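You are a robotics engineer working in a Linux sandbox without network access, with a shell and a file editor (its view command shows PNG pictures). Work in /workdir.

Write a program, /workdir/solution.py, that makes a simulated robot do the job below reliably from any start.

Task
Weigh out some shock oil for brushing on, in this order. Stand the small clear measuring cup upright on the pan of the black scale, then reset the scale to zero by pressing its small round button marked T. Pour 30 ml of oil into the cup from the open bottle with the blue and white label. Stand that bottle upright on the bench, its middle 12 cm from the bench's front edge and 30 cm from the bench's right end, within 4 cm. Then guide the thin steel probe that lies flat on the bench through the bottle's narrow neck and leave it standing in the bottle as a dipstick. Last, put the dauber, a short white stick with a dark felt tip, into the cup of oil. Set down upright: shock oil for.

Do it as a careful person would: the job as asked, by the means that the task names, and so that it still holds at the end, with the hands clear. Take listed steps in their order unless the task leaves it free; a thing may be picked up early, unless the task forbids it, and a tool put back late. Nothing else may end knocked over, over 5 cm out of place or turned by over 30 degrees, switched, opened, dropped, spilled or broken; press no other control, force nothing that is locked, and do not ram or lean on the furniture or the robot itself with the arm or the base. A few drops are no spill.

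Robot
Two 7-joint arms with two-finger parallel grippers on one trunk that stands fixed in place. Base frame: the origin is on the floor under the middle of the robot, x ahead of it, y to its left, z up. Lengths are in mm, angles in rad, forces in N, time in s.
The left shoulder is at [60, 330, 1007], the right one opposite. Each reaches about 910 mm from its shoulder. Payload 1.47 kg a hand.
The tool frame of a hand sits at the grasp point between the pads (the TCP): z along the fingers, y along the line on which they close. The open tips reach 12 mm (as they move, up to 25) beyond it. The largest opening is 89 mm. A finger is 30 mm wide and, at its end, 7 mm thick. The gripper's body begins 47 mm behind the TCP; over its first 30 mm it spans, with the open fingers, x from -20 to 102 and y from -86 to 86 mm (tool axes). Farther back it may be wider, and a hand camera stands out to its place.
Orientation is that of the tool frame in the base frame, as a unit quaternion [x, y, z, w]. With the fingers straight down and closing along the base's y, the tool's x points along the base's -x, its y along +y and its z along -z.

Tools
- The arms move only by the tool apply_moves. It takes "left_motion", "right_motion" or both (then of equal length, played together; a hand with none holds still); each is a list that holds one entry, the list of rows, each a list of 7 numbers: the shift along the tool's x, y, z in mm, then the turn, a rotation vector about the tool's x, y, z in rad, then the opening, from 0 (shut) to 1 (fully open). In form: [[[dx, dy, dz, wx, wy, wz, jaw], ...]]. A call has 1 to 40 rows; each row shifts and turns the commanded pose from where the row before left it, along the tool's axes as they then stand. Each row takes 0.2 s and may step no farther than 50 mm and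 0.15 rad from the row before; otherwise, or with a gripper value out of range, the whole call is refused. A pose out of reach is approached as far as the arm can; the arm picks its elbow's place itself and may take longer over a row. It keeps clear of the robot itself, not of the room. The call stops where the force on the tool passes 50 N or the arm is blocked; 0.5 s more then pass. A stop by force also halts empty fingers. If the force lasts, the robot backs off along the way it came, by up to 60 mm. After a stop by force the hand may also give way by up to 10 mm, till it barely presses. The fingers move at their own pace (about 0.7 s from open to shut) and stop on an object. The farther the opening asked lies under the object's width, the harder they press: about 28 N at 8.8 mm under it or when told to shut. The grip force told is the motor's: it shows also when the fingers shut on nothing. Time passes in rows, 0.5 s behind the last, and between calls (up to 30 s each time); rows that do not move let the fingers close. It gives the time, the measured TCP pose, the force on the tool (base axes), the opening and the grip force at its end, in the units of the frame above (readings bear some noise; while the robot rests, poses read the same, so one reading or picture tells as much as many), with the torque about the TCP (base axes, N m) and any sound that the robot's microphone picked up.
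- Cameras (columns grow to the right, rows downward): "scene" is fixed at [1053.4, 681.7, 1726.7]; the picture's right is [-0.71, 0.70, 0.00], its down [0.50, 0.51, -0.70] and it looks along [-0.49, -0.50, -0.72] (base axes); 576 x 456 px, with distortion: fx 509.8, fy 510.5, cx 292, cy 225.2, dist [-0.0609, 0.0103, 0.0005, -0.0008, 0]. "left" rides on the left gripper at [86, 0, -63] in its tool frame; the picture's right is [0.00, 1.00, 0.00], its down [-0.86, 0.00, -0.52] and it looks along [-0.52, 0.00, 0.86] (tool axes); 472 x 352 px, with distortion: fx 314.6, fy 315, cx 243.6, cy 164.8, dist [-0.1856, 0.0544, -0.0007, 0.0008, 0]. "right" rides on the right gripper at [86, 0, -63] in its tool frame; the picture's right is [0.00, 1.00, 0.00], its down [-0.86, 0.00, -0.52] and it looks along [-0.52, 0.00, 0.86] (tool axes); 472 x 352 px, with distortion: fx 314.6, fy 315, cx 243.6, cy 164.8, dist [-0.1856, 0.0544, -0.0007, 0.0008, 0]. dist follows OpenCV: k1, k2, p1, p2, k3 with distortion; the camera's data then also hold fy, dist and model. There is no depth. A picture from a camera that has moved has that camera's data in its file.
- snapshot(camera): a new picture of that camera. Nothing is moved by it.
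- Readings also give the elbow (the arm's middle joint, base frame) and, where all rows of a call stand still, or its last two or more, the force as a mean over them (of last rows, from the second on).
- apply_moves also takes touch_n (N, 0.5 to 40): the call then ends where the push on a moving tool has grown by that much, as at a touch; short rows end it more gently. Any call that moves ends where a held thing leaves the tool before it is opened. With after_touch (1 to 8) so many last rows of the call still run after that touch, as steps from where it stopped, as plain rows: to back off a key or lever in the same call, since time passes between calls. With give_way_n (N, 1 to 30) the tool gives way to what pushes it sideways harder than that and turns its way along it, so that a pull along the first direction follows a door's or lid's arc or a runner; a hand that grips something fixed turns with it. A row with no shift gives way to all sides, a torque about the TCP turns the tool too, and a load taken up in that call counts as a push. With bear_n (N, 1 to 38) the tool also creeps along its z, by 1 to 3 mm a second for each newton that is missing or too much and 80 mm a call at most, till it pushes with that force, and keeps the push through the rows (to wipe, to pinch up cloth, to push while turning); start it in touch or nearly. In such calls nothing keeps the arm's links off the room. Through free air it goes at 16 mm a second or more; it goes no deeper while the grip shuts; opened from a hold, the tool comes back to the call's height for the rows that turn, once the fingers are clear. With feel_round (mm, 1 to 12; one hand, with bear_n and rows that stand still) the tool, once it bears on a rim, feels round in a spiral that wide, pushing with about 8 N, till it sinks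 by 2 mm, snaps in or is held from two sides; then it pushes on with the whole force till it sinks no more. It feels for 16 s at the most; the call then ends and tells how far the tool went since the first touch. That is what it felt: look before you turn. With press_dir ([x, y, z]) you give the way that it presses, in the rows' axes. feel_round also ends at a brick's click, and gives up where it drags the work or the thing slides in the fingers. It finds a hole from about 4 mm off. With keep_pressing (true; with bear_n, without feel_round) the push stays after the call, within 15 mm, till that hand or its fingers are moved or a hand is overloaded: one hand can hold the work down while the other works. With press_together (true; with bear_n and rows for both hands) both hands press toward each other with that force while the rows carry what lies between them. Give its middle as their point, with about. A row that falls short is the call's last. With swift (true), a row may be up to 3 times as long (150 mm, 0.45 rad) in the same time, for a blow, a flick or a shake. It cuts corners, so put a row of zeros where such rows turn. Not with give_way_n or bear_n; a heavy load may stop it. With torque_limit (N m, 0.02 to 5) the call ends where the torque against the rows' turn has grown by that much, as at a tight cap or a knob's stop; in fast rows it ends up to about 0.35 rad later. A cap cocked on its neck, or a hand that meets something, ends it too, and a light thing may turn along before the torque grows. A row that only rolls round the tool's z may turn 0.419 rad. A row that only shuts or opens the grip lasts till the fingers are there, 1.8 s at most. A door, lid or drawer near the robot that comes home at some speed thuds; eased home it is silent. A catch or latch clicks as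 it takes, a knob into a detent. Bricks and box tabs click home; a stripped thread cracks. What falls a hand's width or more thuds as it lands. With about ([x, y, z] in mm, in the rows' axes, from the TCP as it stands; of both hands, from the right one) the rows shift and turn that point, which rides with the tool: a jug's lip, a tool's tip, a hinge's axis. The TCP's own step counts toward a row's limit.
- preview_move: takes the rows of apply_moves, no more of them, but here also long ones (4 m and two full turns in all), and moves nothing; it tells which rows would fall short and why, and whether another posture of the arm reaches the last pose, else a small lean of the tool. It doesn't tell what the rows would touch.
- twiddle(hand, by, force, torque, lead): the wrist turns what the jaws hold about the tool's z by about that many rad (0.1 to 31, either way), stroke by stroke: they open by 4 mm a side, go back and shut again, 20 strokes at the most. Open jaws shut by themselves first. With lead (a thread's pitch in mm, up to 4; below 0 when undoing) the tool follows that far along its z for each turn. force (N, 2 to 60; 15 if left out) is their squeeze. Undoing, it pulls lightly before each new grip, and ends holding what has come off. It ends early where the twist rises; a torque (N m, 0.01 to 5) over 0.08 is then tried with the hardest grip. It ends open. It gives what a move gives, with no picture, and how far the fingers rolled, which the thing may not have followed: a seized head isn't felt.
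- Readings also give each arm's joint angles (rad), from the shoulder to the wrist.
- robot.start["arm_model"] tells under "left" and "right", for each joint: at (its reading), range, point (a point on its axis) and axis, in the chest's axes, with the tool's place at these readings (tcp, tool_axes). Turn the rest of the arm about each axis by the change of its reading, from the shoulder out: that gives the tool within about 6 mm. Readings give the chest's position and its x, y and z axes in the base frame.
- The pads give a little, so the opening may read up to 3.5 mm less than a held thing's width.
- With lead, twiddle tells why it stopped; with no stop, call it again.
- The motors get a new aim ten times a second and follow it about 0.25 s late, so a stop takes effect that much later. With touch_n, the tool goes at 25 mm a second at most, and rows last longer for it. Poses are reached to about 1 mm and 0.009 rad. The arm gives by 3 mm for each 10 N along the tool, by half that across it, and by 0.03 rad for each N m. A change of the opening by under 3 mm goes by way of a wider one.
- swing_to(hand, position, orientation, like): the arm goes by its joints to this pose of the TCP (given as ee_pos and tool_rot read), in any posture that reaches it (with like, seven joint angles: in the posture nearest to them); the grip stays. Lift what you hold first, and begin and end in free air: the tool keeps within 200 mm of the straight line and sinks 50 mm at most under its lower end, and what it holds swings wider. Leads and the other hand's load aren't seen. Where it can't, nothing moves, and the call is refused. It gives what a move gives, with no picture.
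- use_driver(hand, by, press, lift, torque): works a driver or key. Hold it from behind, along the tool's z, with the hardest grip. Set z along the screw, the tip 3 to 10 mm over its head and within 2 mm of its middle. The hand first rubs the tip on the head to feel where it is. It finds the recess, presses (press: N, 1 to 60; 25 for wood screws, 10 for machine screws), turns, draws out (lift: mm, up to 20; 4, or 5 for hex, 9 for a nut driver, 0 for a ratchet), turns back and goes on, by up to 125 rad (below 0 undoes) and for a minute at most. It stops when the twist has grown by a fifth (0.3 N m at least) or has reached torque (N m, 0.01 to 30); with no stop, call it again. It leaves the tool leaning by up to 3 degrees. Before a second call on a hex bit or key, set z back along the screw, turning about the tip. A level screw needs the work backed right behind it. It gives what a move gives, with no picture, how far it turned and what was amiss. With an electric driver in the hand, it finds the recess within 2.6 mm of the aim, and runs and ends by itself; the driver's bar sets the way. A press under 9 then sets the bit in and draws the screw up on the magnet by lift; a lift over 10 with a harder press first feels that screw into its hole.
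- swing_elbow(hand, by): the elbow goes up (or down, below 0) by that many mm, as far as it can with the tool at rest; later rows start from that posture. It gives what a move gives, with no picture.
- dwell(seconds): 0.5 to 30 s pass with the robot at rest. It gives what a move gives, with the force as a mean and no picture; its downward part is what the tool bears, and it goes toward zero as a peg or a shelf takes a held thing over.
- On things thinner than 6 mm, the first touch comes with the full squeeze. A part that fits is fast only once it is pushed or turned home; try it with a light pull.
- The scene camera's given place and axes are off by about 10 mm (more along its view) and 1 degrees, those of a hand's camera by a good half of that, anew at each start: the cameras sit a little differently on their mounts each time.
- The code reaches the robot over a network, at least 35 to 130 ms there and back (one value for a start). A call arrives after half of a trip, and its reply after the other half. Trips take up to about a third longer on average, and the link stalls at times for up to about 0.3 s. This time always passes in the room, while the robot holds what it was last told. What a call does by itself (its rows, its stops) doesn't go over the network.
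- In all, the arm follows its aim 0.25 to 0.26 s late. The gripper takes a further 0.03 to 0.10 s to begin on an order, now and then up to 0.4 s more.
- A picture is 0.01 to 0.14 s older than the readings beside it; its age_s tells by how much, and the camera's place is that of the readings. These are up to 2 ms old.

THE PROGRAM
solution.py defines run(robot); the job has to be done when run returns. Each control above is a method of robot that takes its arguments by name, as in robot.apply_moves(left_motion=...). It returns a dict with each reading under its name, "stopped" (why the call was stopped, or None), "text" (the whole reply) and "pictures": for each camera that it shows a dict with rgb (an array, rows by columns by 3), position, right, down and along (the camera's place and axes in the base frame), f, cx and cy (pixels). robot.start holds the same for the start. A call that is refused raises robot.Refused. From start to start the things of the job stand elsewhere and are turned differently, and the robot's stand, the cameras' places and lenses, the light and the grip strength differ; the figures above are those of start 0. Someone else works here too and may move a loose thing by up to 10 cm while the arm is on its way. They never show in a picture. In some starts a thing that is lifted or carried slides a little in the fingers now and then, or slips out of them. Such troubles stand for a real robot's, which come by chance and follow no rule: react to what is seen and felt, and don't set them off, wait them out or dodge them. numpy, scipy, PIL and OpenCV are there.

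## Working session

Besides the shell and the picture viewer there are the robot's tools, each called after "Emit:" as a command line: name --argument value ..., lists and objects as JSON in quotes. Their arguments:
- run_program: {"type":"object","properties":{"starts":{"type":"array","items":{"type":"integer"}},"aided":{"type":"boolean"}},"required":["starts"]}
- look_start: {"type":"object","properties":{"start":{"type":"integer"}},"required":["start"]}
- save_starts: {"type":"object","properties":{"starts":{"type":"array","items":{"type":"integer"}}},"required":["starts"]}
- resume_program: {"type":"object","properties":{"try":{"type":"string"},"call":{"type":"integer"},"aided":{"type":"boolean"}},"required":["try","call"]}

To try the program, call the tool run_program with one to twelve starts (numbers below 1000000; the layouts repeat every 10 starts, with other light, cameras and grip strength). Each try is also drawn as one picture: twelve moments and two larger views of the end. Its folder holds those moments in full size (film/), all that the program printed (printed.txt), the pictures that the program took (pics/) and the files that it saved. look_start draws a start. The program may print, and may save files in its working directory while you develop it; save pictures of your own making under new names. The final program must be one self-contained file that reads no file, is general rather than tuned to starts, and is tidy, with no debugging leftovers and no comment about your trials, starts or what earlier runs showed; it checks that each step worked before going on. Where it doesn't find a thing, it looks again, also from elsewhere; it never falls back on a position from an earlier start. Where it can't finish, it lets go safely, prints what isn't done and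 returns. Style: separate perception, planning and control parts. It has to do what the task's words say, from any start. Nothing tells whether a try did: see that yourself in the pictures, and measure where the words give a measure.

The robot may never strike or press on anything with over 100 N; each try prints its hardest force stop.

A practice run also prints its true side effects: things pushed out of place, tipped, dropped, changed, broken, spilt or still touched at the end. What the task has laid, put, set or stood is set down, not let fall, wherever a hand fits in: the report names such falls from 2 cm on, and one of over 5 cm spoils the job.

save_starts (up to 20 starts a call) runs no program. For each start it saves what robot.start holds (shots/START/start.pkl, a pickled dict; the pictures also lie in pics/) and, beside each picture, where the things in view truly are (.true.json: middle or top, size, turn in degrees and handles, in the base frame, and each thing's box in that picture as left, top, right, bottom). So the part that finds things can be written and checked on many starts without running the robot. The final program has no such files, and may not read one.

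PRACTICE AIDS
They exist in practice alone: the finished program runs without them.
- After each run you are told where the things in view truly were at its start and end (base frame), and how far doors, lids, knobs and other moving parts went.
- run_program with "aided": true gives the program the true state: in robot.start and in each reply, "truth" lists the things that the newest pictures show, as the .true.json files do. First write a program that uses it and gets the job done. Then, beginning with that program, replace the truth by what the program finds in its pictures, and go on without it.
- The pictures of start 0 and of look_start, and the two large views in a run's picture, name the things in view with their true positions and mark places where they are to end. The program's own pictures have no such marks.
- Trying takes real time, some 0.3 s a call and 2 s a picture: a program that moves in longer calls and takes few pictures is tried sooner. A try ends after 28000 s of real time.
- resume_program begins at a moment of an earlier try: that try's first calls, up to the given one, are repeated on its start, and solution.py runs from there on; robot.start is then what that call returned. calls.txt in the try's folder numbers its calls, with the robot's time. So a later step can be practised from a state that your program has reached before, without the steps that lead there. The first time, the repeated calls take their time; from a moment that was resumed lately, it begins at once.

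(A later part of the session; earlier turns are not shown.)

```bash
cd /workdir; ls; ls dev dev/src runs; wc -l dev/src/*.py; cat dev/src/00_head.py dev/src/10_models.py dev/src/20_view.py
```

```text
dev
pics
runs
shots
solution.py
start0
tmp
dev:
cam0.py
dbg.py
e1.py
e2.py
e3.py
e4.py
e5.py
lib0.py
load.py
mont.py
src
t_cal.py
t_disp.py
t_hand.py
t_kin.py
t_pour.py
t_probe.py
t_prof.py

dev/src:
00_head.py
10_models.py
20_view.py
22_scale.py
30_plan.py
40_control.py

runs:
002_start0
003_start0
004_start0
005_start0
006_start0
007_start0
   85 dev/src/00_head.py
   75 dev/src/10_models.py
   78 dev/src/20_view.py
  100 dev/src/22_scale.py
  150 dev/src/30_plan.py
   91 dev/src/40_control.py
  579 total
"""Weigh out 30 ml of shock oil, then stand the probe in the bottle and the dauber in the cup.

The file has five parts: models of the things, perception, planning, control, and the job.
Lengths are in mm, forces in N, and angles in radians unless a name says degrees.
A pose is a 4 x 4 matrix in the robot's base frame.
"""
import functools
import itertools
from dataclasses import dataclass

import cv2
import numpy as np
from scipy import ndimage
from scipy.optimize import least_squares, minimize
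from scipy.spatial import cKDTree
from scipy.spatial.transform import Rotation

UP = np.array([0.0, 0.0, 1.0])
HANDS = ("left", "right")


class Trouble(Exception):
    """A step did not work out."""


# ======================================================================================
# Geometry
# ======================================================================================

def unit(vector):
    vector = np.asarray(vector, float)
    return vector / np.linalg.norm(vector, axis=-1, keepdims=True)


def heading(angle):
    return np.array([np.cos(angle), np.sin(angle), 0.0])


def bearing(vector):
    return np.arctan2(vector[1], vector[0])


def turn(rotation_vector):
    return cv2.Rodrigues(np.asarray(rotation_vector, float))[0]


def turn_between(first, second):
    """Rotation vector, in the axes of `first`, that leads from one rotation to another."""
    return Rotation.from_matrix(first[:3, :3].T @ second[:3, :3]).as_rotvec()


def make_pose(position, rotation=np.eye(3)):
    pose = np.eye(4)
    pose[:3, :3], pose[:3, 3] = rotation, position
    return pose


def shifted(pose, shift):
    return make_pose(pose[:3, 3] + shift, pose[:3, :3])


def carry(pose, points):
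    """Points given in the frame `pose`, expressed in that frame's parent."""
    return np.asarray(points, float) @ pose[:3, :3].T + pose[:3, 3]


def tool_axes(yaw, pitch, roll=0.0):
    """Fingers along `yaw`, dipping by `pitch`; without roll the hand's camera is on top."""
    along = np.cos(pitch) * heading(yaw) - np.sin(pitch) * UP
    top = np.sin(pitch) * heading(yaw) + np.cos(pitch) * UP
    return np.column_stack([top, np.cross(along, top), along]) @ turn([0, 0, roll])


def part_way(start, goal, share):
    position = start[:3, 3] + share * (goal[:3, 3] - start[:3, 3])
    return make_pose(position, start[:3, :3] @ turn(share * turn_between(start, goal)))


def steps_between(start, goal, step, angle):
    """Poses on the straight way from `start` (left out) to `goal`."""
    length, spin = np.linalg.norm(goal[:3, 3] - start[:3, 3]), np.linalg.norm(turn_between(start, goal))
    count = max(1, int(np.ceil(max(length / step, spin / angle) - 1e-9)))
    return [part_way(start, goal, i / count) for i in range(1, count)] + [goal]


# ======================================================================================
# Models of the things and of the hand
# ======================================================================================

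@dataclass(frozen=True)
class Thing:
    """A thing that is round about its own z axis. Its frame lies in the middle of its foot."""
    name: str
    profile: tuple  # (height, radius) from the foot up

    @property
    def height(self):
        return self.profile[-1][0]

    def radius(self, height):
        return np.interp(height, *zip(*self.profile))

    def skin(self):
        """Points on the surface, in the thing's frame."""
        heights = np.linspace(0, self.height, int(self.height / 6) + 2)
        angles = np.linspace(0, 2 * np.pi, 16, endpoint=False)
        return np.array([self.radius(h) * heading(a) + h * UP for h in heights for a in angles])

    def distance(self, pose, points):
        local = (points - pose[:3, 3]) @ pose[:3, :3]
        aside = np.hypot(local[:, 0], local[:, 1]) - self.radius(local[:, 2])
        beyond = np.maximum(local[:, 2] - self.height, -local[:, 2])
        return np.hypot(np.maximum(aside, 0), np.maximum(beyond, 0)) + np.minimum(np.maximum(aside, beyond), 0)


CUP = Thing("cup", ((0, 18.5), (50, 24.7)))
BOTTLE = Thing("bottle", ((0, 16), (3, 18), (68, 18), (75, 16.3), (82, 12), (85, 12), (85.1, 9.3), (98, 9.3)))
DAUBER = Thing("dauber", ((0, 11), (14, 11), (14.1, 7), (70, 5)))
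PROBE = Thing("probe", ((0, 1), (5, 1.7), (78, 1.7), (82, 3.5), (150, 3.5)))  # its foot is its tip

# The scale's frame lies in the middle of its display; x leads to the pan, y to the left.
DISPLAY_SIZE = np.array([24.2, 60.2])
SCALE_HEIGHT = 18.0
SCALE_MIDDLE, SCALE_HALF = np.array([85.5, 0, -9]), np.array([110, 85, 9])
PAN = np.array([103.5, 0, 0])
TARE_BUTTON = np.array([0, -55.0, 3])

FULL_GAP = 89.0
CLUTTER_HEIGHT = 20.0  # small things that lie about are allowed for everywhere on the bench


def finger_reach(gap):
    """How far the fingertips stand out beyond the TCP; the fingers swing on 55 mm links."""
    return np.sqrt(55 ** 2 - (gap / 2 - 9) ** 2) - 30


def box_skin(low, high, spacing):
    counts = np.ceil(np.subtract(high, low) / spacing).astype(int) + 1
    grids = [np.linspace(*span) for span in zip(low, high, counts)]
    points = np.stack(np.meshgrid(*grids), -1).reshape(-1, 3)
    return points[np.any(np.isclose(points, low) | np.isclose(points, high), axis=1)]


@functools.cache
def hand_balls(gap):
    """Gripper, camera and flange as balls (x, y, z, radius) in the tool frame."""
    tip, half = finger_reach(gap), gap / 2
    knuckle = np.array([0, 42 + 0.42 * gap, -38 - 0.3 * gap])
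    finger = np.vstack([box_skin([-15, half, tip - 11], [15, half + 7, tip], 7.5),
                        box_skin([-15, half, tip - 40], [15, half + 13, tip - 11], 7.5)])
    links = np.vstack([np.linspace([0, half + 9, tip - 46], knuckle, 5), np.linspace(knuckle, [0, 42, -85], 5)])
    body = box_skin([-1, -51, -150], [1, 51, -47], [0.3, 9, 9])
    body[:, 0] *= np.interp(body[:, 2], [-150, -56, -47], [38, 28, 22])
    parts = [(finger, 0), (finger * [1, -1, 1], 0), (links, 11), (links * [1, -1, 1], 11), (body, 0),
             (box_skin([-58, -18, -118], [-33, 18, -80], 9), 0),
             (np.linspace([35, 0, -120], [80, 0, -88], 6), 8), (np.array([[90, 0, -78]]), 23),
             (np.linspace([0, 0, -165], [0, 0, -265], 6), 42)]
    return np.vstack([np.c_[points, np.full(len(points), radius)] for points, radius in parts])


# ======================================================================================
# Perception: cameras
# ======================================================================================

class View:
    """A picture with its camera. `mount` corrects the camera's given place and axes."""

    def __init__(self, picture, mount=np.zeros(6), robot_balls=None):
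        self.rgb = picture["rgb"].astype(np.float32)
        left, _, right = np.linalg.svd(np.column_stack([picture[axis] for axis in ("right", "down", "along")]))
        self.given = make_pose(picture["position"], left @ right)
        self.focal = np.array([picture["f"], picture.get("fy", picture["f"])])
        self.centre = np.array([picture["cx"], picture["cy"]])
        self.distortion = np.array(picture.get("dist", np.zeros(5)), float)
        self.robot_balls = robot_balls
        self.remount(mount)

    def remount(self, mount):
        self.pose = self.given @ make_pose(mount[:3], turn(mount[3:]))
        self.eye = self.pose[:3, 3]

    def project(self, points):
        local = (np.asarray(points, float) - self.eye) @ self.pose[:3, :3]
        depth = np.maximum(local[..., 2], 1e-3)
        x, y = np.clip(local[..., 0] / depth, -9, 9), np.clip(local[..., 1] / depth, -9, 9)
        k1, k2, p1, p2, k3 = self.distortion
        square = np.minimum(x * x + y * y, 1.5)
        gain = 1 + square * (k1 + square * (k2 + square * k3))
        bent = [x * gain + 2 * p1 * x * y + p2 * (square + 2 * x * x),
                y * gain + 2 * p2 * x * y + p1 * (square + 2 * y * y)]
        return np.stack(bent, -1) * self.focal + self.centre

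    def rays(self, pixels):
        matrix = np.array([[self.focal[0], 0, self.centre[0]], [0, self.focal[1], self.centre[1]], [0, 0, 1]])
        flat = cv2.undistortPointsIter(np.asarray(pixels, float).reshape(-1, 1, 2), matrix, self.distortion,
                                       None, None, (cv2.TERM_CRITERIA_COUNT, 15, 0)).reshape(-1, 2)
        return unit(np.c_[flat, np.ones(len(flat))] @ self.pose[:3, :3].T)

    def on_level(self, pixels, height):
        rays = self.rays(pixels)
        return self.eye + rays * (height - self.eye[2]) / rays[:, 2:]

    def pixel_size(self, point):
        return np.linalg.norm(point - self.eye) / self.focal[0]

    def sample(self, image, points):
        """Values of `image` where a two-dimensional array of points shows; zero outside the picture."""
        return look_up(image, self.project(points))

    def free(self):
        """1 where the picture shows the room, 0 at its border and where the robot is in the way."""
        mask = np.zeros(self.rgb.shape[:2], np.uint8)
        mask[2:-2, 2:-2] = 1
        if self.robot_balls is not None:
            depths = (self.robot_balls[:, :3] - self.eye) @ self.pose[:3, 2]
            ahead = depths > self.robot_balls[:, 3] + 30
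            balls, depths = self.robot_balls[ahead], depths[ahead]
            for pixel, radius in zip(self.project(balls[:, :3]), (balls[:, 3] + 4.5) * self.focal[0] / depths):
                cv2.circle(mask, (int(pixel[0]), int(pixel[1])), int(radius) + 1, 0, -1)
        return mask.astype(np.float32)


def look_up(image, pixels):
    pixels = pixels.astype(np.float32)
    return cv2.remap(image, pixels[..., 0], pixels[..., 1], cv2.INTER_LINEAR)


def level_grid(frame, xs, ys):
    """Points on the plane z = 0 of `frame`: rows go with `xs` and columns with `ys`."""
    x, y = np.meshgrid(xs, ys, indexing="ij")
    return carry(frame, np.stack([x, y, np.zeros_like(x)], -1))


def yellowness(rgb):
    return np.log((rgb[..., 0] + 10) / (rgb[..., 2] + 10))
```

```bash
cd /workdir; cat dev/src/22_scale.py dev/src/30_plan.py
```

```text
# ======================================================================================
# Perception: the scale
# ======================================================================================

DISPLAY_SIDES = np.array([[1.0, 0, 0], [-1, 0, 0], [0, 1, 0], [0, -1, 0]])  # outward normals


@dataclass
class Sighting:
    """The scale's display in one view: its rough frame and points on its border."""
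    view: View
    frame: np.ndarray
    pixels: np.ndarray
    normals: np.ndarray  # of the side that each pixel lies on, in the scale's frame


def trace_display(view, frame):
    """Find the bright-to-dark border of the display near where `frame` puts it."""
    along = np.cross(UP, DISPLAY_SIDES)
    half = np.append(DISPLAY_SIZE / 2, 0)
    border = (DISPLAY_SIDES * half)[:, None] + np.linspace(-0.85, 0.85, 13)[:, None] * (along * half)[:, None]
    border, normals = border.reshape(-1, 3), np.repeat(DISPLAY_SIDES, 13, axis=0)
    pixels = view.project(carry(frame, border))
    tangents = unit(view.project(carry(frame, border + np.cross(UP, normals))) - pixels)
    across = tangents[:, ::-1] * [1, -1]
    across *= np.sign(np.sum(across * (view.project(carry(frame, border + normals)) - pixels), 1))[:, None]
    offsets = np.linspace(-5, 5, 101)
    lines = pixels[:, None] + offsets[:, None] * across[:, None]
    profiles = look_up(view.rgb[..., 1], lines)
    fall = -ndimage.gaussian_filter1d(profiles, 7, axis=1, order=1)
    steepest = fall[:, 20:-20].argmax(axis=1) + 20
    rows = np.arange(len(lines))
    crisp = ((profiles[rows, steepest - 20] > 1.6 * profiles[rows, steepest + 20])
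             & (np.abs(steepest - 50) < 29) & (look_up(view.free, lines).min(axis=1) > 0.99))
    return Sighting(view, frame, lines[rows, steepest][crisp], normals[crisp])


def find_display(view, heights):
    """Look for a bright, level rectangle of the display's shape, at a height within `heights`."""
    smooth = cv2.GaussianBlur(view.rgb, (0, 0), 0.8)
    green, others = smooth[..., 1], smooth[..., [0, 2]].max(axis=2)
    masks = [(green > level) & (green > tint * others) for level in (90, 125, 160) for tint in (0.93, 1.02)]
    best = None
    for mask in masks:
        for contour in cv2.findContours(mask.astype(np.uint8), cv2.RETR_LIST, cv2.CHAIN_APPROX_NONE)[0]:
            frame = display_frame(view, cv2.convexHull(contour), heights) if cv2.contourArea(contour) > 90 else None
            if frame is not None:
                sighting = trace_display(view, frame)
                if len(sighting.pixels) >= 36 and (best is None or len(sighting.pixels) > len(best.pixels)):
                    best = sighting
    return best


def display_frame(view, hull, heights):
    """The scale's frame if the outline `hull` can be that of its display, else None."""
    if view.rays(hull)[:, 2].max() > -0.25:
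        return None
    outline = view.on_level(hull, np.mean(heights))[:, :2].astype(np.float32)
    middle, sides, degrees = cv2.minAreaRect(outline)
    if cv2.contourArea(outline) < 0.88 * sides[0] * sides[1] or not 2.15 < max(sides) / min(sides) < 2.95:
        return None
    margin = 0.5 * view.pixel_size(np.append(middle, np.mean(heights)))
    place = view.eye + (np.append(middle, np.mean(heights)) - view.eye) * DISPLAY_SIZE[1] / (max(sides) + margin)
    if not heights[0] < place[2] < heights[1]:
        return None
    yaw = np.radians(degrees + (90 if sides[0] > sides[1] else 0))
    frames = [make_pose(place, turn(angle * UP)) for angle in (yaw, yaw + np.pi)]
    beside = [view.sample(view.rgb, level_grid(frame, np.arange(32, 50, 3), np.arange(-60, 61, 10)))
              for frame in frames]
    tints = [np.mean(yellowness(patch)) for patch in beside]
    return frames[np.argmin(tints)] if min(tints) < 0.2 else None


def fit_scale(sightings, frame, mount=None):
    """Fit the scale's frame to the sightings of one camera.

    Without a `mount` that camera's mount is fitted as well; with one, the height of `frame` is kept.
    Returns the frame, the mount and the misfit in pixels.
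    """
    def unpack(values):
        height = values[3] if mount is None else frame[2, 3]
        scale = make_pose([*values[:2], height], turn(values[2] / 100 * UP))
        return scale, values[5:] * [1, 1, 1, 0.01, 0.01, 0.01] if mount is None else mount

    def misfits(values):
        scale, trial = unpack(values)
        errors = [values[4:5] / 2, values[5:] / 30]
        for sighting in sightings:
            view = sighting.view
            view.remount(trial)
            local = carry(np.linalg.inv(scale), view.on_level(sighting.pixels, scale[2, 3]))
            beyond = np.sum(local * sighting.normals, 1) - np.abs(sighting.normals[:, :2]) @ DISPLAY_SIZE / 2
            errors.append(beyond / view.pixel_size(scale[:3, 3]) - values[4])
        return np.concatenate(errors)

    guess = [*frame[:2, 3], 100 * bearing(frame[:3, 0]), frame[2, 3], 0] + [0] * (6 if mount is None else 0)
    result = least_squares(misfits, guess, loss="soft_l1", f_scale=0.3)
    return *unpack(result.x), np.percentile(np.abs(misfits(result.x)), 80)


# ======================================================================================
# Planning
# ======================================================================================

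class Chain:
    """Kinematics of one arm, from the model that the robot hands out."""

    EASE = np.array([0, 0, 0.4, 0, 0.15, 0, 0.03])  # pull of each joint towards zero

    def __init__(self, model, chest):
        self.points = carry(chest, model["point"])
        self.axes = unit(np.array(model["axis"]) @ chest[:3, :3].T)
        self.at = np.array(model["at"])
        self.low, self.high = np.array(model["range"]).T
        self.tool = chest @ make_pose(model["tcp"], np.array(model["tool_axes"]).T)
        self.shoulder = self.points[0]

    def forward(self, joints):
        """The tool's pose, and a point on and the direction of each joint's axis."""
        rotation, shift = np.eye(3), np.zeros(3)
        points, axes = np.empty((7, 3)), np.empty((7, 3))
        for i, change in enumerate(joints - self.at):
            points[i], axes[i] = rotation @ self.points[i] + shift, rotation @ self.axes[i]
            rotation = rotation @ turn(self.axes[i] * change)
            shift = points[i] - rotation @ self.points[i]
        return make_pose(shift, rotation) @ self.tool, points, axes

    def solve(self, pose, joints, rounds=10, easing=0):
        """Joint angles for `pose` by the least motion from `joints`, as the arm finds them, or None."""
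        for i in range(rounds + easing):
            tool, points, axes = self.forward(joints)
            error = np.r_[(pose[:3, 3] - tool[:3, 3]) / 300, cv2.Rodrigues(pose[:3, :3] @ tool[:3, :3].T)[0].ravel()]
            size = np.linalg.norm(error)
            if size < 3e-3 and i >= easing:
                return joints
            jacobian = np.vstack([np.cross(axes, tool[:3, 3] - points).T / 300, axes.T])
            inverse = jacobian.T @ np.linalg.inv(jacobian @ jacobian.T + (1e-4 + 0.05 * size) * np.eye(6))
            step = inverse @ error
            if i < easing:
                ease = -joints * self.EASE
                step += ease - inverse @ (jacobian @ ease)
            joints = np.clip(joints + step / max(1.0, 2 * np.abs(step).max()), self.low, self.high)
        return None

    def easy_posture(self, pose):
        """Joint angles for `pose` with the elbow up and the wrist little twisted, or None."""
        seed = np.array([0, 0.2, 0, 1.8, 0, 0, 0])
        seed[0] = bearing(pose[:3, 3] - 150 * pose[:3, 2] - self.shoulder) * np.sign(self.axes[0][2])
        for joint, angles in ((5, np.linspace(-1.2, 1.6, 5)), (6, np.linspace(-2.8, 2.8, 7))):
            tries = [np.where(np.arange(7) == joint, angle, seed) for angle in angles]
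            column = 2 if joint == 5 else 0
            seed = max(tries, key=lambda joints: self.forward(joints)[0][:3, column] @ pose[:3, column])
        return self.solve(pose, seed, easing=14)

    def slack(self, joints):
        """How far the arm is from its joints' ends and from full stretch."""
        return min((joints - self.low).min(), (self.high - joints).min(), joints[3] - 0.5)

    def balls(self, joints):
        """Forearm and wrist as balls (x, y, z, radius) in the base frame."""
        _, points, axes = self.forward(joints)
        forearm = np.linspace(points[3], points[5], 6)
        wrist = points[5] + np.outer([-55, 0, 55], axes[5])
        return np.vstack([np.c_[forearm, np.full(6, 60)], np.c_[wrist, np.full(3, 50)]])


def box_distance(local, half):
    beyond = np.abs(local) - half
    return np.linalg.norm(np.maximum(beyond, 0), axis=1) + np.minimum(beyond.max(axis=1), 0)


class Room:
    """What is known of the bench and the things on it."""

    def __init__(self):
        self.bench = None  # frame at the bench top's front right corner, x inwards, y to the left
        self.scale = None
        self.things = {}   # Thing -> pose, for the things that no hand holds

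    @property
    def top(self):
        return self.bench[2, 3]

    def distance(self, points, skip=(), clutter=CLUTTER_HEIGHT):
        """Distance of each point from the nearest obstacle."""
        local = (points - self.bench[:3, 3]) @ self.bench[:3, :3]
        spans = [box_distance(local - [1000, 1500, -200 + clutter], [1000, 1500, 200]),
                 box_distance(local - [1390, 1500, 0], [1000, 1500, 150]),
                 box_distance((points - self.scale[:3, 3]) @ self.scale[:3, :3] - SCALE_MIDDLE, SCALE_HALF)]
        spans += [thing.distance(pose, points) for thing, pose in self.things.items() if thing not in skip]
        return np.min(spans, axis=0)


@dataclass
class Load:
    thing: Thing
    pose: np.ndarray  # of the thing in the tool frame


class Mover:
    """Plans for one arm while the other one rests."""

    def __init__(self, chain, room, other_balls):
        self.chain, self.room = chain, room
        self.other_balls, self.other_tree = other_balls, cKDTree(other_balls[:, :3])

    def clearance(self, pose, joints, gap, load=None, skip=(), clutter=CLUTTER_HEIGHT):
        """Least distance of arm, hand and load from the room and from the other arm."""
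        hand = hand_balls(round(gap))
        balls = [np.c_[carry(pose, hand[:, :3]), hand[:, 3]]]
        if joints is not None:
            balls.append(self.chain.balls(joints))
        balls = np.vstack(balls)
        least = (self.room.distance(balls[:, :3], skip, clutter) - balls[:, 3]).min()
        if load is not None:
            skin = carry(pose @ load.pose, load.thing.skin())
            least = min(least, self.room.distance(skin, skip, clutter).min())
        sparse = np.vstack([balls[::7], balls[balls[:, 3] > 20]])
        spans, nearest = self.other_tree.query(sparse[:, :3], k=3, distance_upper_bound=200)
        radii = np.append(self.other_balls[:, 3], 0)[nearest]
        return min(least, (spans - radii - sparse[:, 3:]).min() - 20)

    def follow(self, joints, start, goals, gap, **conditions):
        """Simulate straight moves through `goals`: (last joints, least clearance, least slack) or None."""
        clearance = slack = np.inf
        for goal in goals:
            for pose in steps_between(start, goal, 20, 0.09):
                before, joints = joints, self.chain.solve(pose, joints)
                if joints is None or np.abs(joints - before).max() > 0.5:
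                    return None
                clearance = min(clearance, self.clearance(pose, joints, gap, **conditions))
                slack = min(slack, self.chain.slack(joints))
            start = goal
        return joints, clearance, slack

    def route(self, joints, start, goal, gap, **conditions):
        """The lowest clear way to `goal`, as (corner poses, last joints), or None."""
        ends = min(self.clearance(pose, None, gap, **conditions) for pose in (start, goal))
        wanted = min(22.0, ends - 1.5)
        level = max(start[2, 3], goal[2, 3])
        for rise in (None, 0, 30, 60, 100, 150):
            corners = [goal]
            if rise is not None:
                corners = [shifted(pose, (level + rise - pose[2, 3]) * UP) for pose in (start, goal)] + corners
            outcome = self.follow(joints, start, corners, gap, **conditions)
            if outcome and outcome[1] >= wanted and outcome[2] > min(0.08, self.chain.slack(joints) - 0.02):
                return corners, outcome[0]
        return None
```

```bash
cd /workdir; cat dev/src/40_control.py dev/dbg.py dev/load.py dev/cam0.py dev/mont.py dev/e5.py
```

```text
# ======================================================================================
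# Control
# ======================================================================================

class Arm:
    """One arm: its readings, its commanded pose and its moves."""

    def __init__(self, robot, side, readings):
        self.robot, self.side, self.readings = robot, side, readings
        chest = make_pose(readings["chest position"], np.array(readings["chest axes"]).T)
        self.chain = Chain(readings["arm_model"][side], chest)
        self.aim = self.pose
        self.opening = self.gap
        self.load = None

    @property
    def pose(self):
        rotation = Rotation.from_quat(self.readings[self.side + "_tool_rot"]).as_matrix()
        return make_pose(self.readings[self.side + "_ee_pos"], rotation)

    @property
    def joints(self):
        return np.array(self.readings[self.side + "_joint angles"])

    @property
    def gap(self):
        return self.readings[self.side + "_finger_gap"]

    def balls(self):
        hand = hand_balls(round(self.gap))
        return np.vstack([np.c_[carry(self.pose, hand[:, :3]), hand[:, 3]], self.chain.balls(self.joints)])

    def is_at(self, pose, distance=6.0, angle=0.04):
        return (np.linalg.norm(self.pose[:3, 3] - pose[:3, 3]) < distance
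                and np.linalg.norm(turn_between(self.pose, pose)) < angle)

    def play(self, poses, **options):
        """One row for each pose. Returns why the arm stopped early, or None."""
        for first in range(0, len(poses), 40):
            rows = []
            for pose in poses[first:first + 40]:
                shift = self.aim[:3, :3].T @ (pose[:3, 3] - self.aim[:3, 3])
                rows.append([*shift.tolist(), *turn_between(self.aim, pose).tolist(),
                             min(1.0, float(self.opening) / FULL_GAP)])
                self.aim = pose
            reply = self.robot.apply_moves(**{self.side + "_motion": [rows]}, **options)
            self.readings.update(reply)
            if reply["stopped"] or not self.is_at(self.aim):
                self.aim = self.pose
                return reply["stopped"] or "the arm fell short"
        return None

    def move(self, *goals, step=45.0, angle=0.14, **options):
        """Straight moves through `goals`, with a gentle start and end."""
        poses, start = [], self.aim
        for goal in goals:
            poses += steps_between(start, goal, step, angle)
            start = goal
        first, before_last = poses[0], ([self.aim] + poses)[-2]
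        poses[-1:] = [part_way(before_last, poses[-1], 0.7), poses[-1], poses[-1]]
        if len(poses) > 3:
            poses.insert(0, part_way(self.aim, first, 0.3))
        return self.play(poses, **options)

    def trim(self, goal, tolerance=1.0):
        """Take out what the arm's friction left of the way to `goal`."""
        for _ in range(2):
            error = goal[:3, 3] - self.pose[:3, 3]
            if not tolerance < np.linalg.norm(error) < 6:
                break
            self.play([shifted(self.aim, 0.7 * error)])

    def touch(self, direction, distance, force=2.5, step=1.0):
        """Creep along `direction`; True if something was met within `distance`."""
        goal = shifted(self.aim, distance * direction)
        return self.play(steps_between(self.aim, goal, step, 1), touch_n=force) is not None

    def swing(self, pose, joints):
        reply = self.robot.swing_to(hand=self.side, position=pose[:3, 3].tolist(), like=joints.tolist(),
                                    orientation=Rotation.from_matrix(pose[:3, :3]).as_quat().tolist())
        self.readings.update(reply)
        self.aim = pose if self.is_at(pose) and not reply["stopped"] else self.pose

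    def set_opening(self, opening):
        self.opening = opening
        self.play([self.aim])

    def wait(self, seconds):
        self.readings.update(self.robot.dwell(seconds=seconds))


import pickle, time
np.set_printoptions(precision=1,suppress=True,linewidth=200)
rad=np.radians
class Spy:
    """logs every call"""
    def __init__(s,robot):
        s._r=robot; s.start=robot.start; s.Refused=robot.Refused; s.log=[('start',None,{},robot.start)]; s.tag=None; s.truth={}; s.t=0
        s._take(robot.start)
    def _take(s,r):
        for t in r.get('truth',[]): s.truth[t['name']]=t
        s.t=r.get('t',s.t)
    def __getattr__(s,name):
        f=getattr(s._r,name)
        def g(**k):
            r=f(**k); s._take(r)
            s.log.append((name,s.tag,{a:b for a,b in k.items() if 'motion' not in a},r))
            if r.get('stopped'): print('  [%d] %s stopped: %s'%(len(s.log)-1,name,r['stopped'][:150]))
            for key in r:
                if any(w in key for w in ('sound','heard','short','micro')): print('  [%d]'%(len(s.log)-1),key,r[key])
            return r
        return g
    def save(s):
        pickle.dump(s.log,open('log.pkl','wb'))
import glob,pickle,json,time,os
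for _f in sorted(glob.glob('/workdir/dev/src/*.py')): exec(compile(open(_f).read(),_f,'exec'))
from mont import mont
np.set_printoptions(precision=2,suppress=True,linewidth=200)
rad=np.radians
def start(s): return pickle.load(open(f'/workdir/shots/{s}/start.pkl','rb'))
def truth0(s):
    th={}
    for c in ('scene','left','right'):
        for t in json.load(open(f'/workdir/shots/{s}/pics/000_{c}.true.json'))['things']: th[t['name']]=t
    return th
def truth_room(s):
    th=truth0(s%10)
    r=Room(); b=th['bench front']['top']; r.bench=make_pose([b[0]-125,b[1]-600,860])
    r.scale=make_pose(np.array(th['kitchen scale pan']['top'])-PAN)
    for T,n in ((CUP,'measuring cup'),(BOTTLE,'shock oil bottle'),(DAUBER,'felt dauber')): r.things[T]=make_pose([*th[n]['centre'][:2],860])
    r.things[PROBE]=make_pose(np.array(th['steel probe']['centre'])+[75,0,-0.5],turn([0,-np.pi/2,0]))
    return r
import numpy as np, cv2, pickle
from scipy.spatial.transform import Rotation as Rot
from scipy import ndimage
from scipy.optimize import least_squares
class View:
    def __init__(s,pic,corr=None):
        s.pic=pic; s.rgb=pic['rgb']
        A=np.column_stack([pic['right'],pic['down'],pic['along']]); u,_,vt=np.linalg.svd(A)
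        s.R0=u@vt; s.p0=np.array(pic['position'],float)
        s.f=np.array([pic['f'],pic.get('fy',pic['f'])]); s.c=np.array([pic['cx'],pic['cy']]); s.d=np.array(pic.get('dist',np.zeros(5)),float)
        s.correct(np.zeros(6) if corr is None else corr)
    def correct(s,c):
        s.p=s.p0+s.R0@c[:3]; s.R=s.R0@Rot.from_rotvec(c[3:6]).as_matrix()
    def project(s,P):
        q=(np.asarray(P,float)-s.p)@s.R
        x,y=q[...,0]/q[...,2],q[...,1]/q[...,2]; r2=x*x+y*y; k1,k2,p1,p2,k3=s.d
        g=1+r2*(k1+r2*(k2+r2*k3))
        return np.stack([x*g+2*p1*x*y+p2*(r2+2*x*x),y*g+p1*(r2+2*y*y)+2*p2*x*y],-1)*s.f+s.c
    def ray(s,uv):
        K=np.array([[s.f[0],0,s.c[0]],[0,s.f[1],s.c[1]],[0,0,1]])
        n=cv2.undistortPointsIter(np.asarray(uv,float).reshape(-1,1,2),K,s.d,None,None,(3,30,1e-8)).reshape(-1,2)
        d=np.c_[n,np.ones(len(n))]@s.R.T
        return d/np.linalg.norm(d,axis=1,keepdims=True)
    def on_plane(s,uv,z):
        d=s.ray(uv); return s.p+d*((z-s.p[2])/d[:,2:3])
    def sample(s,P,img=None):
        uv=s.project(P).astype(np.float32); img=s.rgb if img is None else img
        return cv2.remap(img,uv[...,0],uv[...,1],cv2.INTER_CUBIC)
def pics(run,tag=None):
    out=[]
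    for n,t,r in pickle.load(open(f'/workdir/runs/{run}/log.pkl','rb')):
        if n=='snapshot' and (tag is None or t==tag):
            for c,p in r['pictures'].items(): out.append((c,t,p))
    return out
def snaps(run):
    log=pickle.load(open(f'/workdir/runs/{run}/log.pkl','rb')); t=0
    for i,(n,tag,k,r) in enumerate(log):
        t=r.get('t',t)
        if n=='snapshot':
            for c,p in r['pictures'].items(): yield i,c,tag,t,p,r.get('truth')
import sys,cv2,numpy as np,glob,os
def mont(files,out,cols=3,scale=1.0,size=None):
    ims=[]
    for f in files:
        im=cv2.imread(f) if isinstance(f,str) else f.copy()
        if size is None: size=(int(im.shape[1]*scale),int(im.shape[0]*scale))
        im=cv2.resize(im,size,interpolation=cv2.INTER_CUBIC if size[0]>im.shape[1] else cv2.INTER_AREA)
        if isinstance(f,str): cv2.putText(im,os.path.basename(f)[:-4],(4,14),0,0.5,(0,255,0),1)
        ims.append(im)
    while len(ims)%cols: ims.append(np.zeros_like(ims[0]))
    cv2.imwrite(out,np.vstack([np.hstack(ims[i:i+cols]) for i in range(0,len(ims),cols)]))
if __name__=='__main__':
    mont(sys.argv[4:],sys.argv[1],int(sys.argv[2]),float(sys.argv[3]))
CAM_P=np.array([86.,0,-63]); CAM_A=np.array([-0.518,0,0.855])
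def look_at(target,yaw,pitch,roll,dist,off=(0,0)):
    R=tool_axes(rad(yaw),rad(pitch),rad(roll))
    ray=unit(CAM_A+off[0]*np.array([0,1,0])+off[1]*np.array([-0.855,0,-0.518]))
    return make_pose(np.asarray(target,float)-R@(CAM_P+dist*ray),R)
def pour_pose(lip,psi,gamma,tilt):
    u=heading(psi); R=turn(np.cross(UP,u)*tilt)@turn(UP*gamma)
    low=np.cos(tilt)*u-np.sin(tilt)*UP
    return make_pose(lip-98*R[:,2]-8.5*low,R)
def run(robot):
    spy=Spy(robot)
    try: job(spy)
    finally: spy.save()
def job(r):
    rd=dict(r.start); L=Arm(r,'left',rd); R=Arm(r,'right',rd); T=r.truth
    def snap(c,tag): r.tag=tag; o=r.snapshot(camera=c); r.tag=None; return o
    def sw(a,p): a.swing(p,a.chain.easy_posture(p))
    def foot(n): return np.array([*T[n]['centre'][:2],860.])
    pan=np.array(T['kitchen scale pan']['top']); btn=np.array(T['kitchen scale tare button']['handles'][0]); lcd=pan-PAN
    sw(R,make_pose([450,-250,1120],tool_axes(rad(20),rad(70))))
    G=make_pose(foot('measuring cup')+50*UP,tool_axes(rad(-10),rad(65)))
    sw(L,shifted(G,[-30,0,170])); snap('left','cup'); print(foot('measuring cup'))
    L.opening=72; L.move(shifted(G,-70*G[:3,2])); snap('left','cup'); print(foot('measuring cup'))
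    L.move(G,step=20); snap('left','cup'); L.set_opening(44); print('gap',L.gap,rd['left_gripper_force'])
    L.move(shifted(G,90*UP),step=25); snap('left','cupheld'); print('gap',L.gap,T['measuring cup'])
    P=make_pose(pan+50*UP,tool_axes(rad(-30),rad(55+10)))
    L.move(shifted(P,75*UP),shifted(P,4*UP)); snap('left','cupheld'); print(T['measuring cup'],L.pose[:3,3])
    print('touch',L.touch(-UP,10),L.pose[:3,3],rd['left_wrist_force'],rd['text'][:300]); L.set_opening(72)
    L.move(shifted(L.aim,-80*L.aim[:3,2])); snap('left','cuppan'); print(T['measuring cup'])
    B=make_pose(foot('shock oil bottle')+46*UP,tool_axes(rad(-20),rad(27)))
    L.move(shifted(L.aim,[0,0,60]),shifted(B,[-70,20,130]))
    P=make_pose(btn+25*UP,tool_axes(rad(25),rad(85))); R.opening=0
    R.move(shifted(P,60*UP)); snap('right','btn'); R.move(shifted(P,6*UP)); print('touch',R.touch(-UP,12,force=5),R.pose[:3,3],rd['right_wrist_force'],rd['text'][:300])
    R.move(shifted(P,60*UP)); snap('right','btn'); print(T['kitchen scale tare button'])
    R.opening=89; V=look_at(lcd,50,22,0,210,(0,-0.05)); R.move(shifted(V,40*UP),V); snap('right','lcd'); print(R.joints)
    L.move(shifted(B,-70*B[:3,2])); snap('left','bottle'); print(foot('shock oil bottle'))
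    L.move(B,step=20); snap('left','bottle'); L.set_opening(20); print('gap',L.gap,rd['left_gripper_force'])
    G=make_pose([0,0,46],tool_axes(0,rad(27)))
    L.move(shifted(B,60*UP),step=25); snap('left','bottleheld'); print(T['shock oil bottle'])
    psi,gam=rad(-120),rad(-68)
    def pp(th):
        h=np.interp(th,[40,55,70,85,100],[62,40,21,14,10]); back=np.interp(th,[40,55,70,100],[30,16,10,6])
        return pour_pose(pan+(50+h)*UP-back*heading(psi),psi,gam,rad(th))@G
    L.move(shifted(pp(30),[0,40,20]),pp(45),angle=0.1); print(L.joints)
    snap('right','pour'); snap('scene','pour'); snap('left','pour')
    V=look_at(pan+20*UP-[20,0,0],62,2,0,190,(0,-0.1)); V2=look_at(lcd,50,25,0,150,(0,-0.1))
    R.move(V2); print(R.pose[:3,3],R.joints)
    L.play([pp(t) for t in range(50,77,5)])
    for th in np.arange(77,93,1.0):
        L.play([pp(th)]); snap('right','pour%d'%th)
        L.wait(0.5); snap('right','pour%d'%th)
    for k in range(6): L.wait(0.5); snap('right','pour%d'%th)
    L.play([pp(t) for t in range(86,40,-7)]); snap('right','end'); L.wait(2); snap('right','end')
    L.move(shifted(pp(30),[-40,100,60]))
    R.move(shifted(V,20*UP)); R.wait(0.5); snap('right','cup')
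    R.move(V2)
    L.move(pp(45)); L.play([pp(t) for t in range(50,92,5)])
    for th in np.arange(93,116,1.0):
        L.play([pp(th)]); snap('right','pour%d'%th)
    for k in range(5): L.wait(3); snap('right','pour%d'%th)
    snap('left','empty')
    L.play([pp(t) for t in range(108,40,-7)]); L.move(shifted(pp(30),[-40,100,60])); snap('right','end')
    R.move(shifted(V,20*UP)); R.wait(0.5); snap('right','cup')
```

```bash
cd /workdir; python3 dev/mont.py tmp/m.png 3 1.0 shots/0/pics/000_scene.png shots/0/pics/000_left.png shots/0/pics/000_right.png shots/6/pics/000_scene.png shots/6/pics/000_left.png shots/6/pics/000_right.png; cat shots/0/pics/000_scene.true.json | python3 -c "
import json,sys
for t in json.load(sys.stdin)['things']: print(t)"
```

```text
{'name': 'measuring cup', 'centre': [692.0, 233.0, 885.0], 'size': [50.0, 49.0, 50.0], 'yaw': 98.0, 'tilt': 0, 'foot_top_z': [860.0, 910.0], 'box': [247, 310, 274, 344]}
{'name': 'kitchen scale pan', 'top': [638.0, 0.0, 878.0], 'size': [146.0, 140.0], 'yaw': -90.0}
{'name': 'kitchen scale tare button', 'centre': [534.0, -55.0, 879.0], 'handles': [[534.0, -55.0, 881.0]], 'moves': 'slides', 'axis': [0.0, 0.0, -1.0], 'now': -0.0, 'shut_open': [0.0, 2.0], 'box': [225, 213, 232, 218]}
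{'name': 'shock oil bottle', 'centre': [581.0, 236.0, 909.0], 'size': [36.0, 36.0, 98.0], 'yaw': -122.0, 'tilt': 0, 'foot_top_z': [860.0, 958.0], 'box': [294, 270, 312, 310]}
{'name': 'bench front', 'top': [605.0, 100.0, 860.0], 'size': [1100.0, 240.0], 'yaw': -90.0}
{'name': 'steel probe', 'centre': [575.0, -320.0, 863.0], 'size': [7.0, 7.0, 149.0], 'yaw': -90.0, 'tilt': 89, 'foot_top_z': [859.0, 867.0], 'box': [127, 164, 176, 192]}
{'name': 'shock oil', 'top': [581.0, 236.0, 864.0], 'size': [22.0, 22.0], 'yaw': -122.0}
{'name': 'felt dauber', 'centre': [492.0, 402.0, 895.0], 'size': [22.0, 22.0, 70.0], 'yaw': -155.0, 'tilt': 0, 'foot_top_z': [860.0, 930.0], 'box': [388, 304, 402, 332]}
{'name': 'kitchen scale', 'centre': [620.0, 0.0, 869.0], 'size': [170.0, 220.0, 18.0], 'yaw': -90.0, 'tilt': 0, 'foot_top_z': [860.0, 878.0], 'box': [154, 208, 273, 295]}
```

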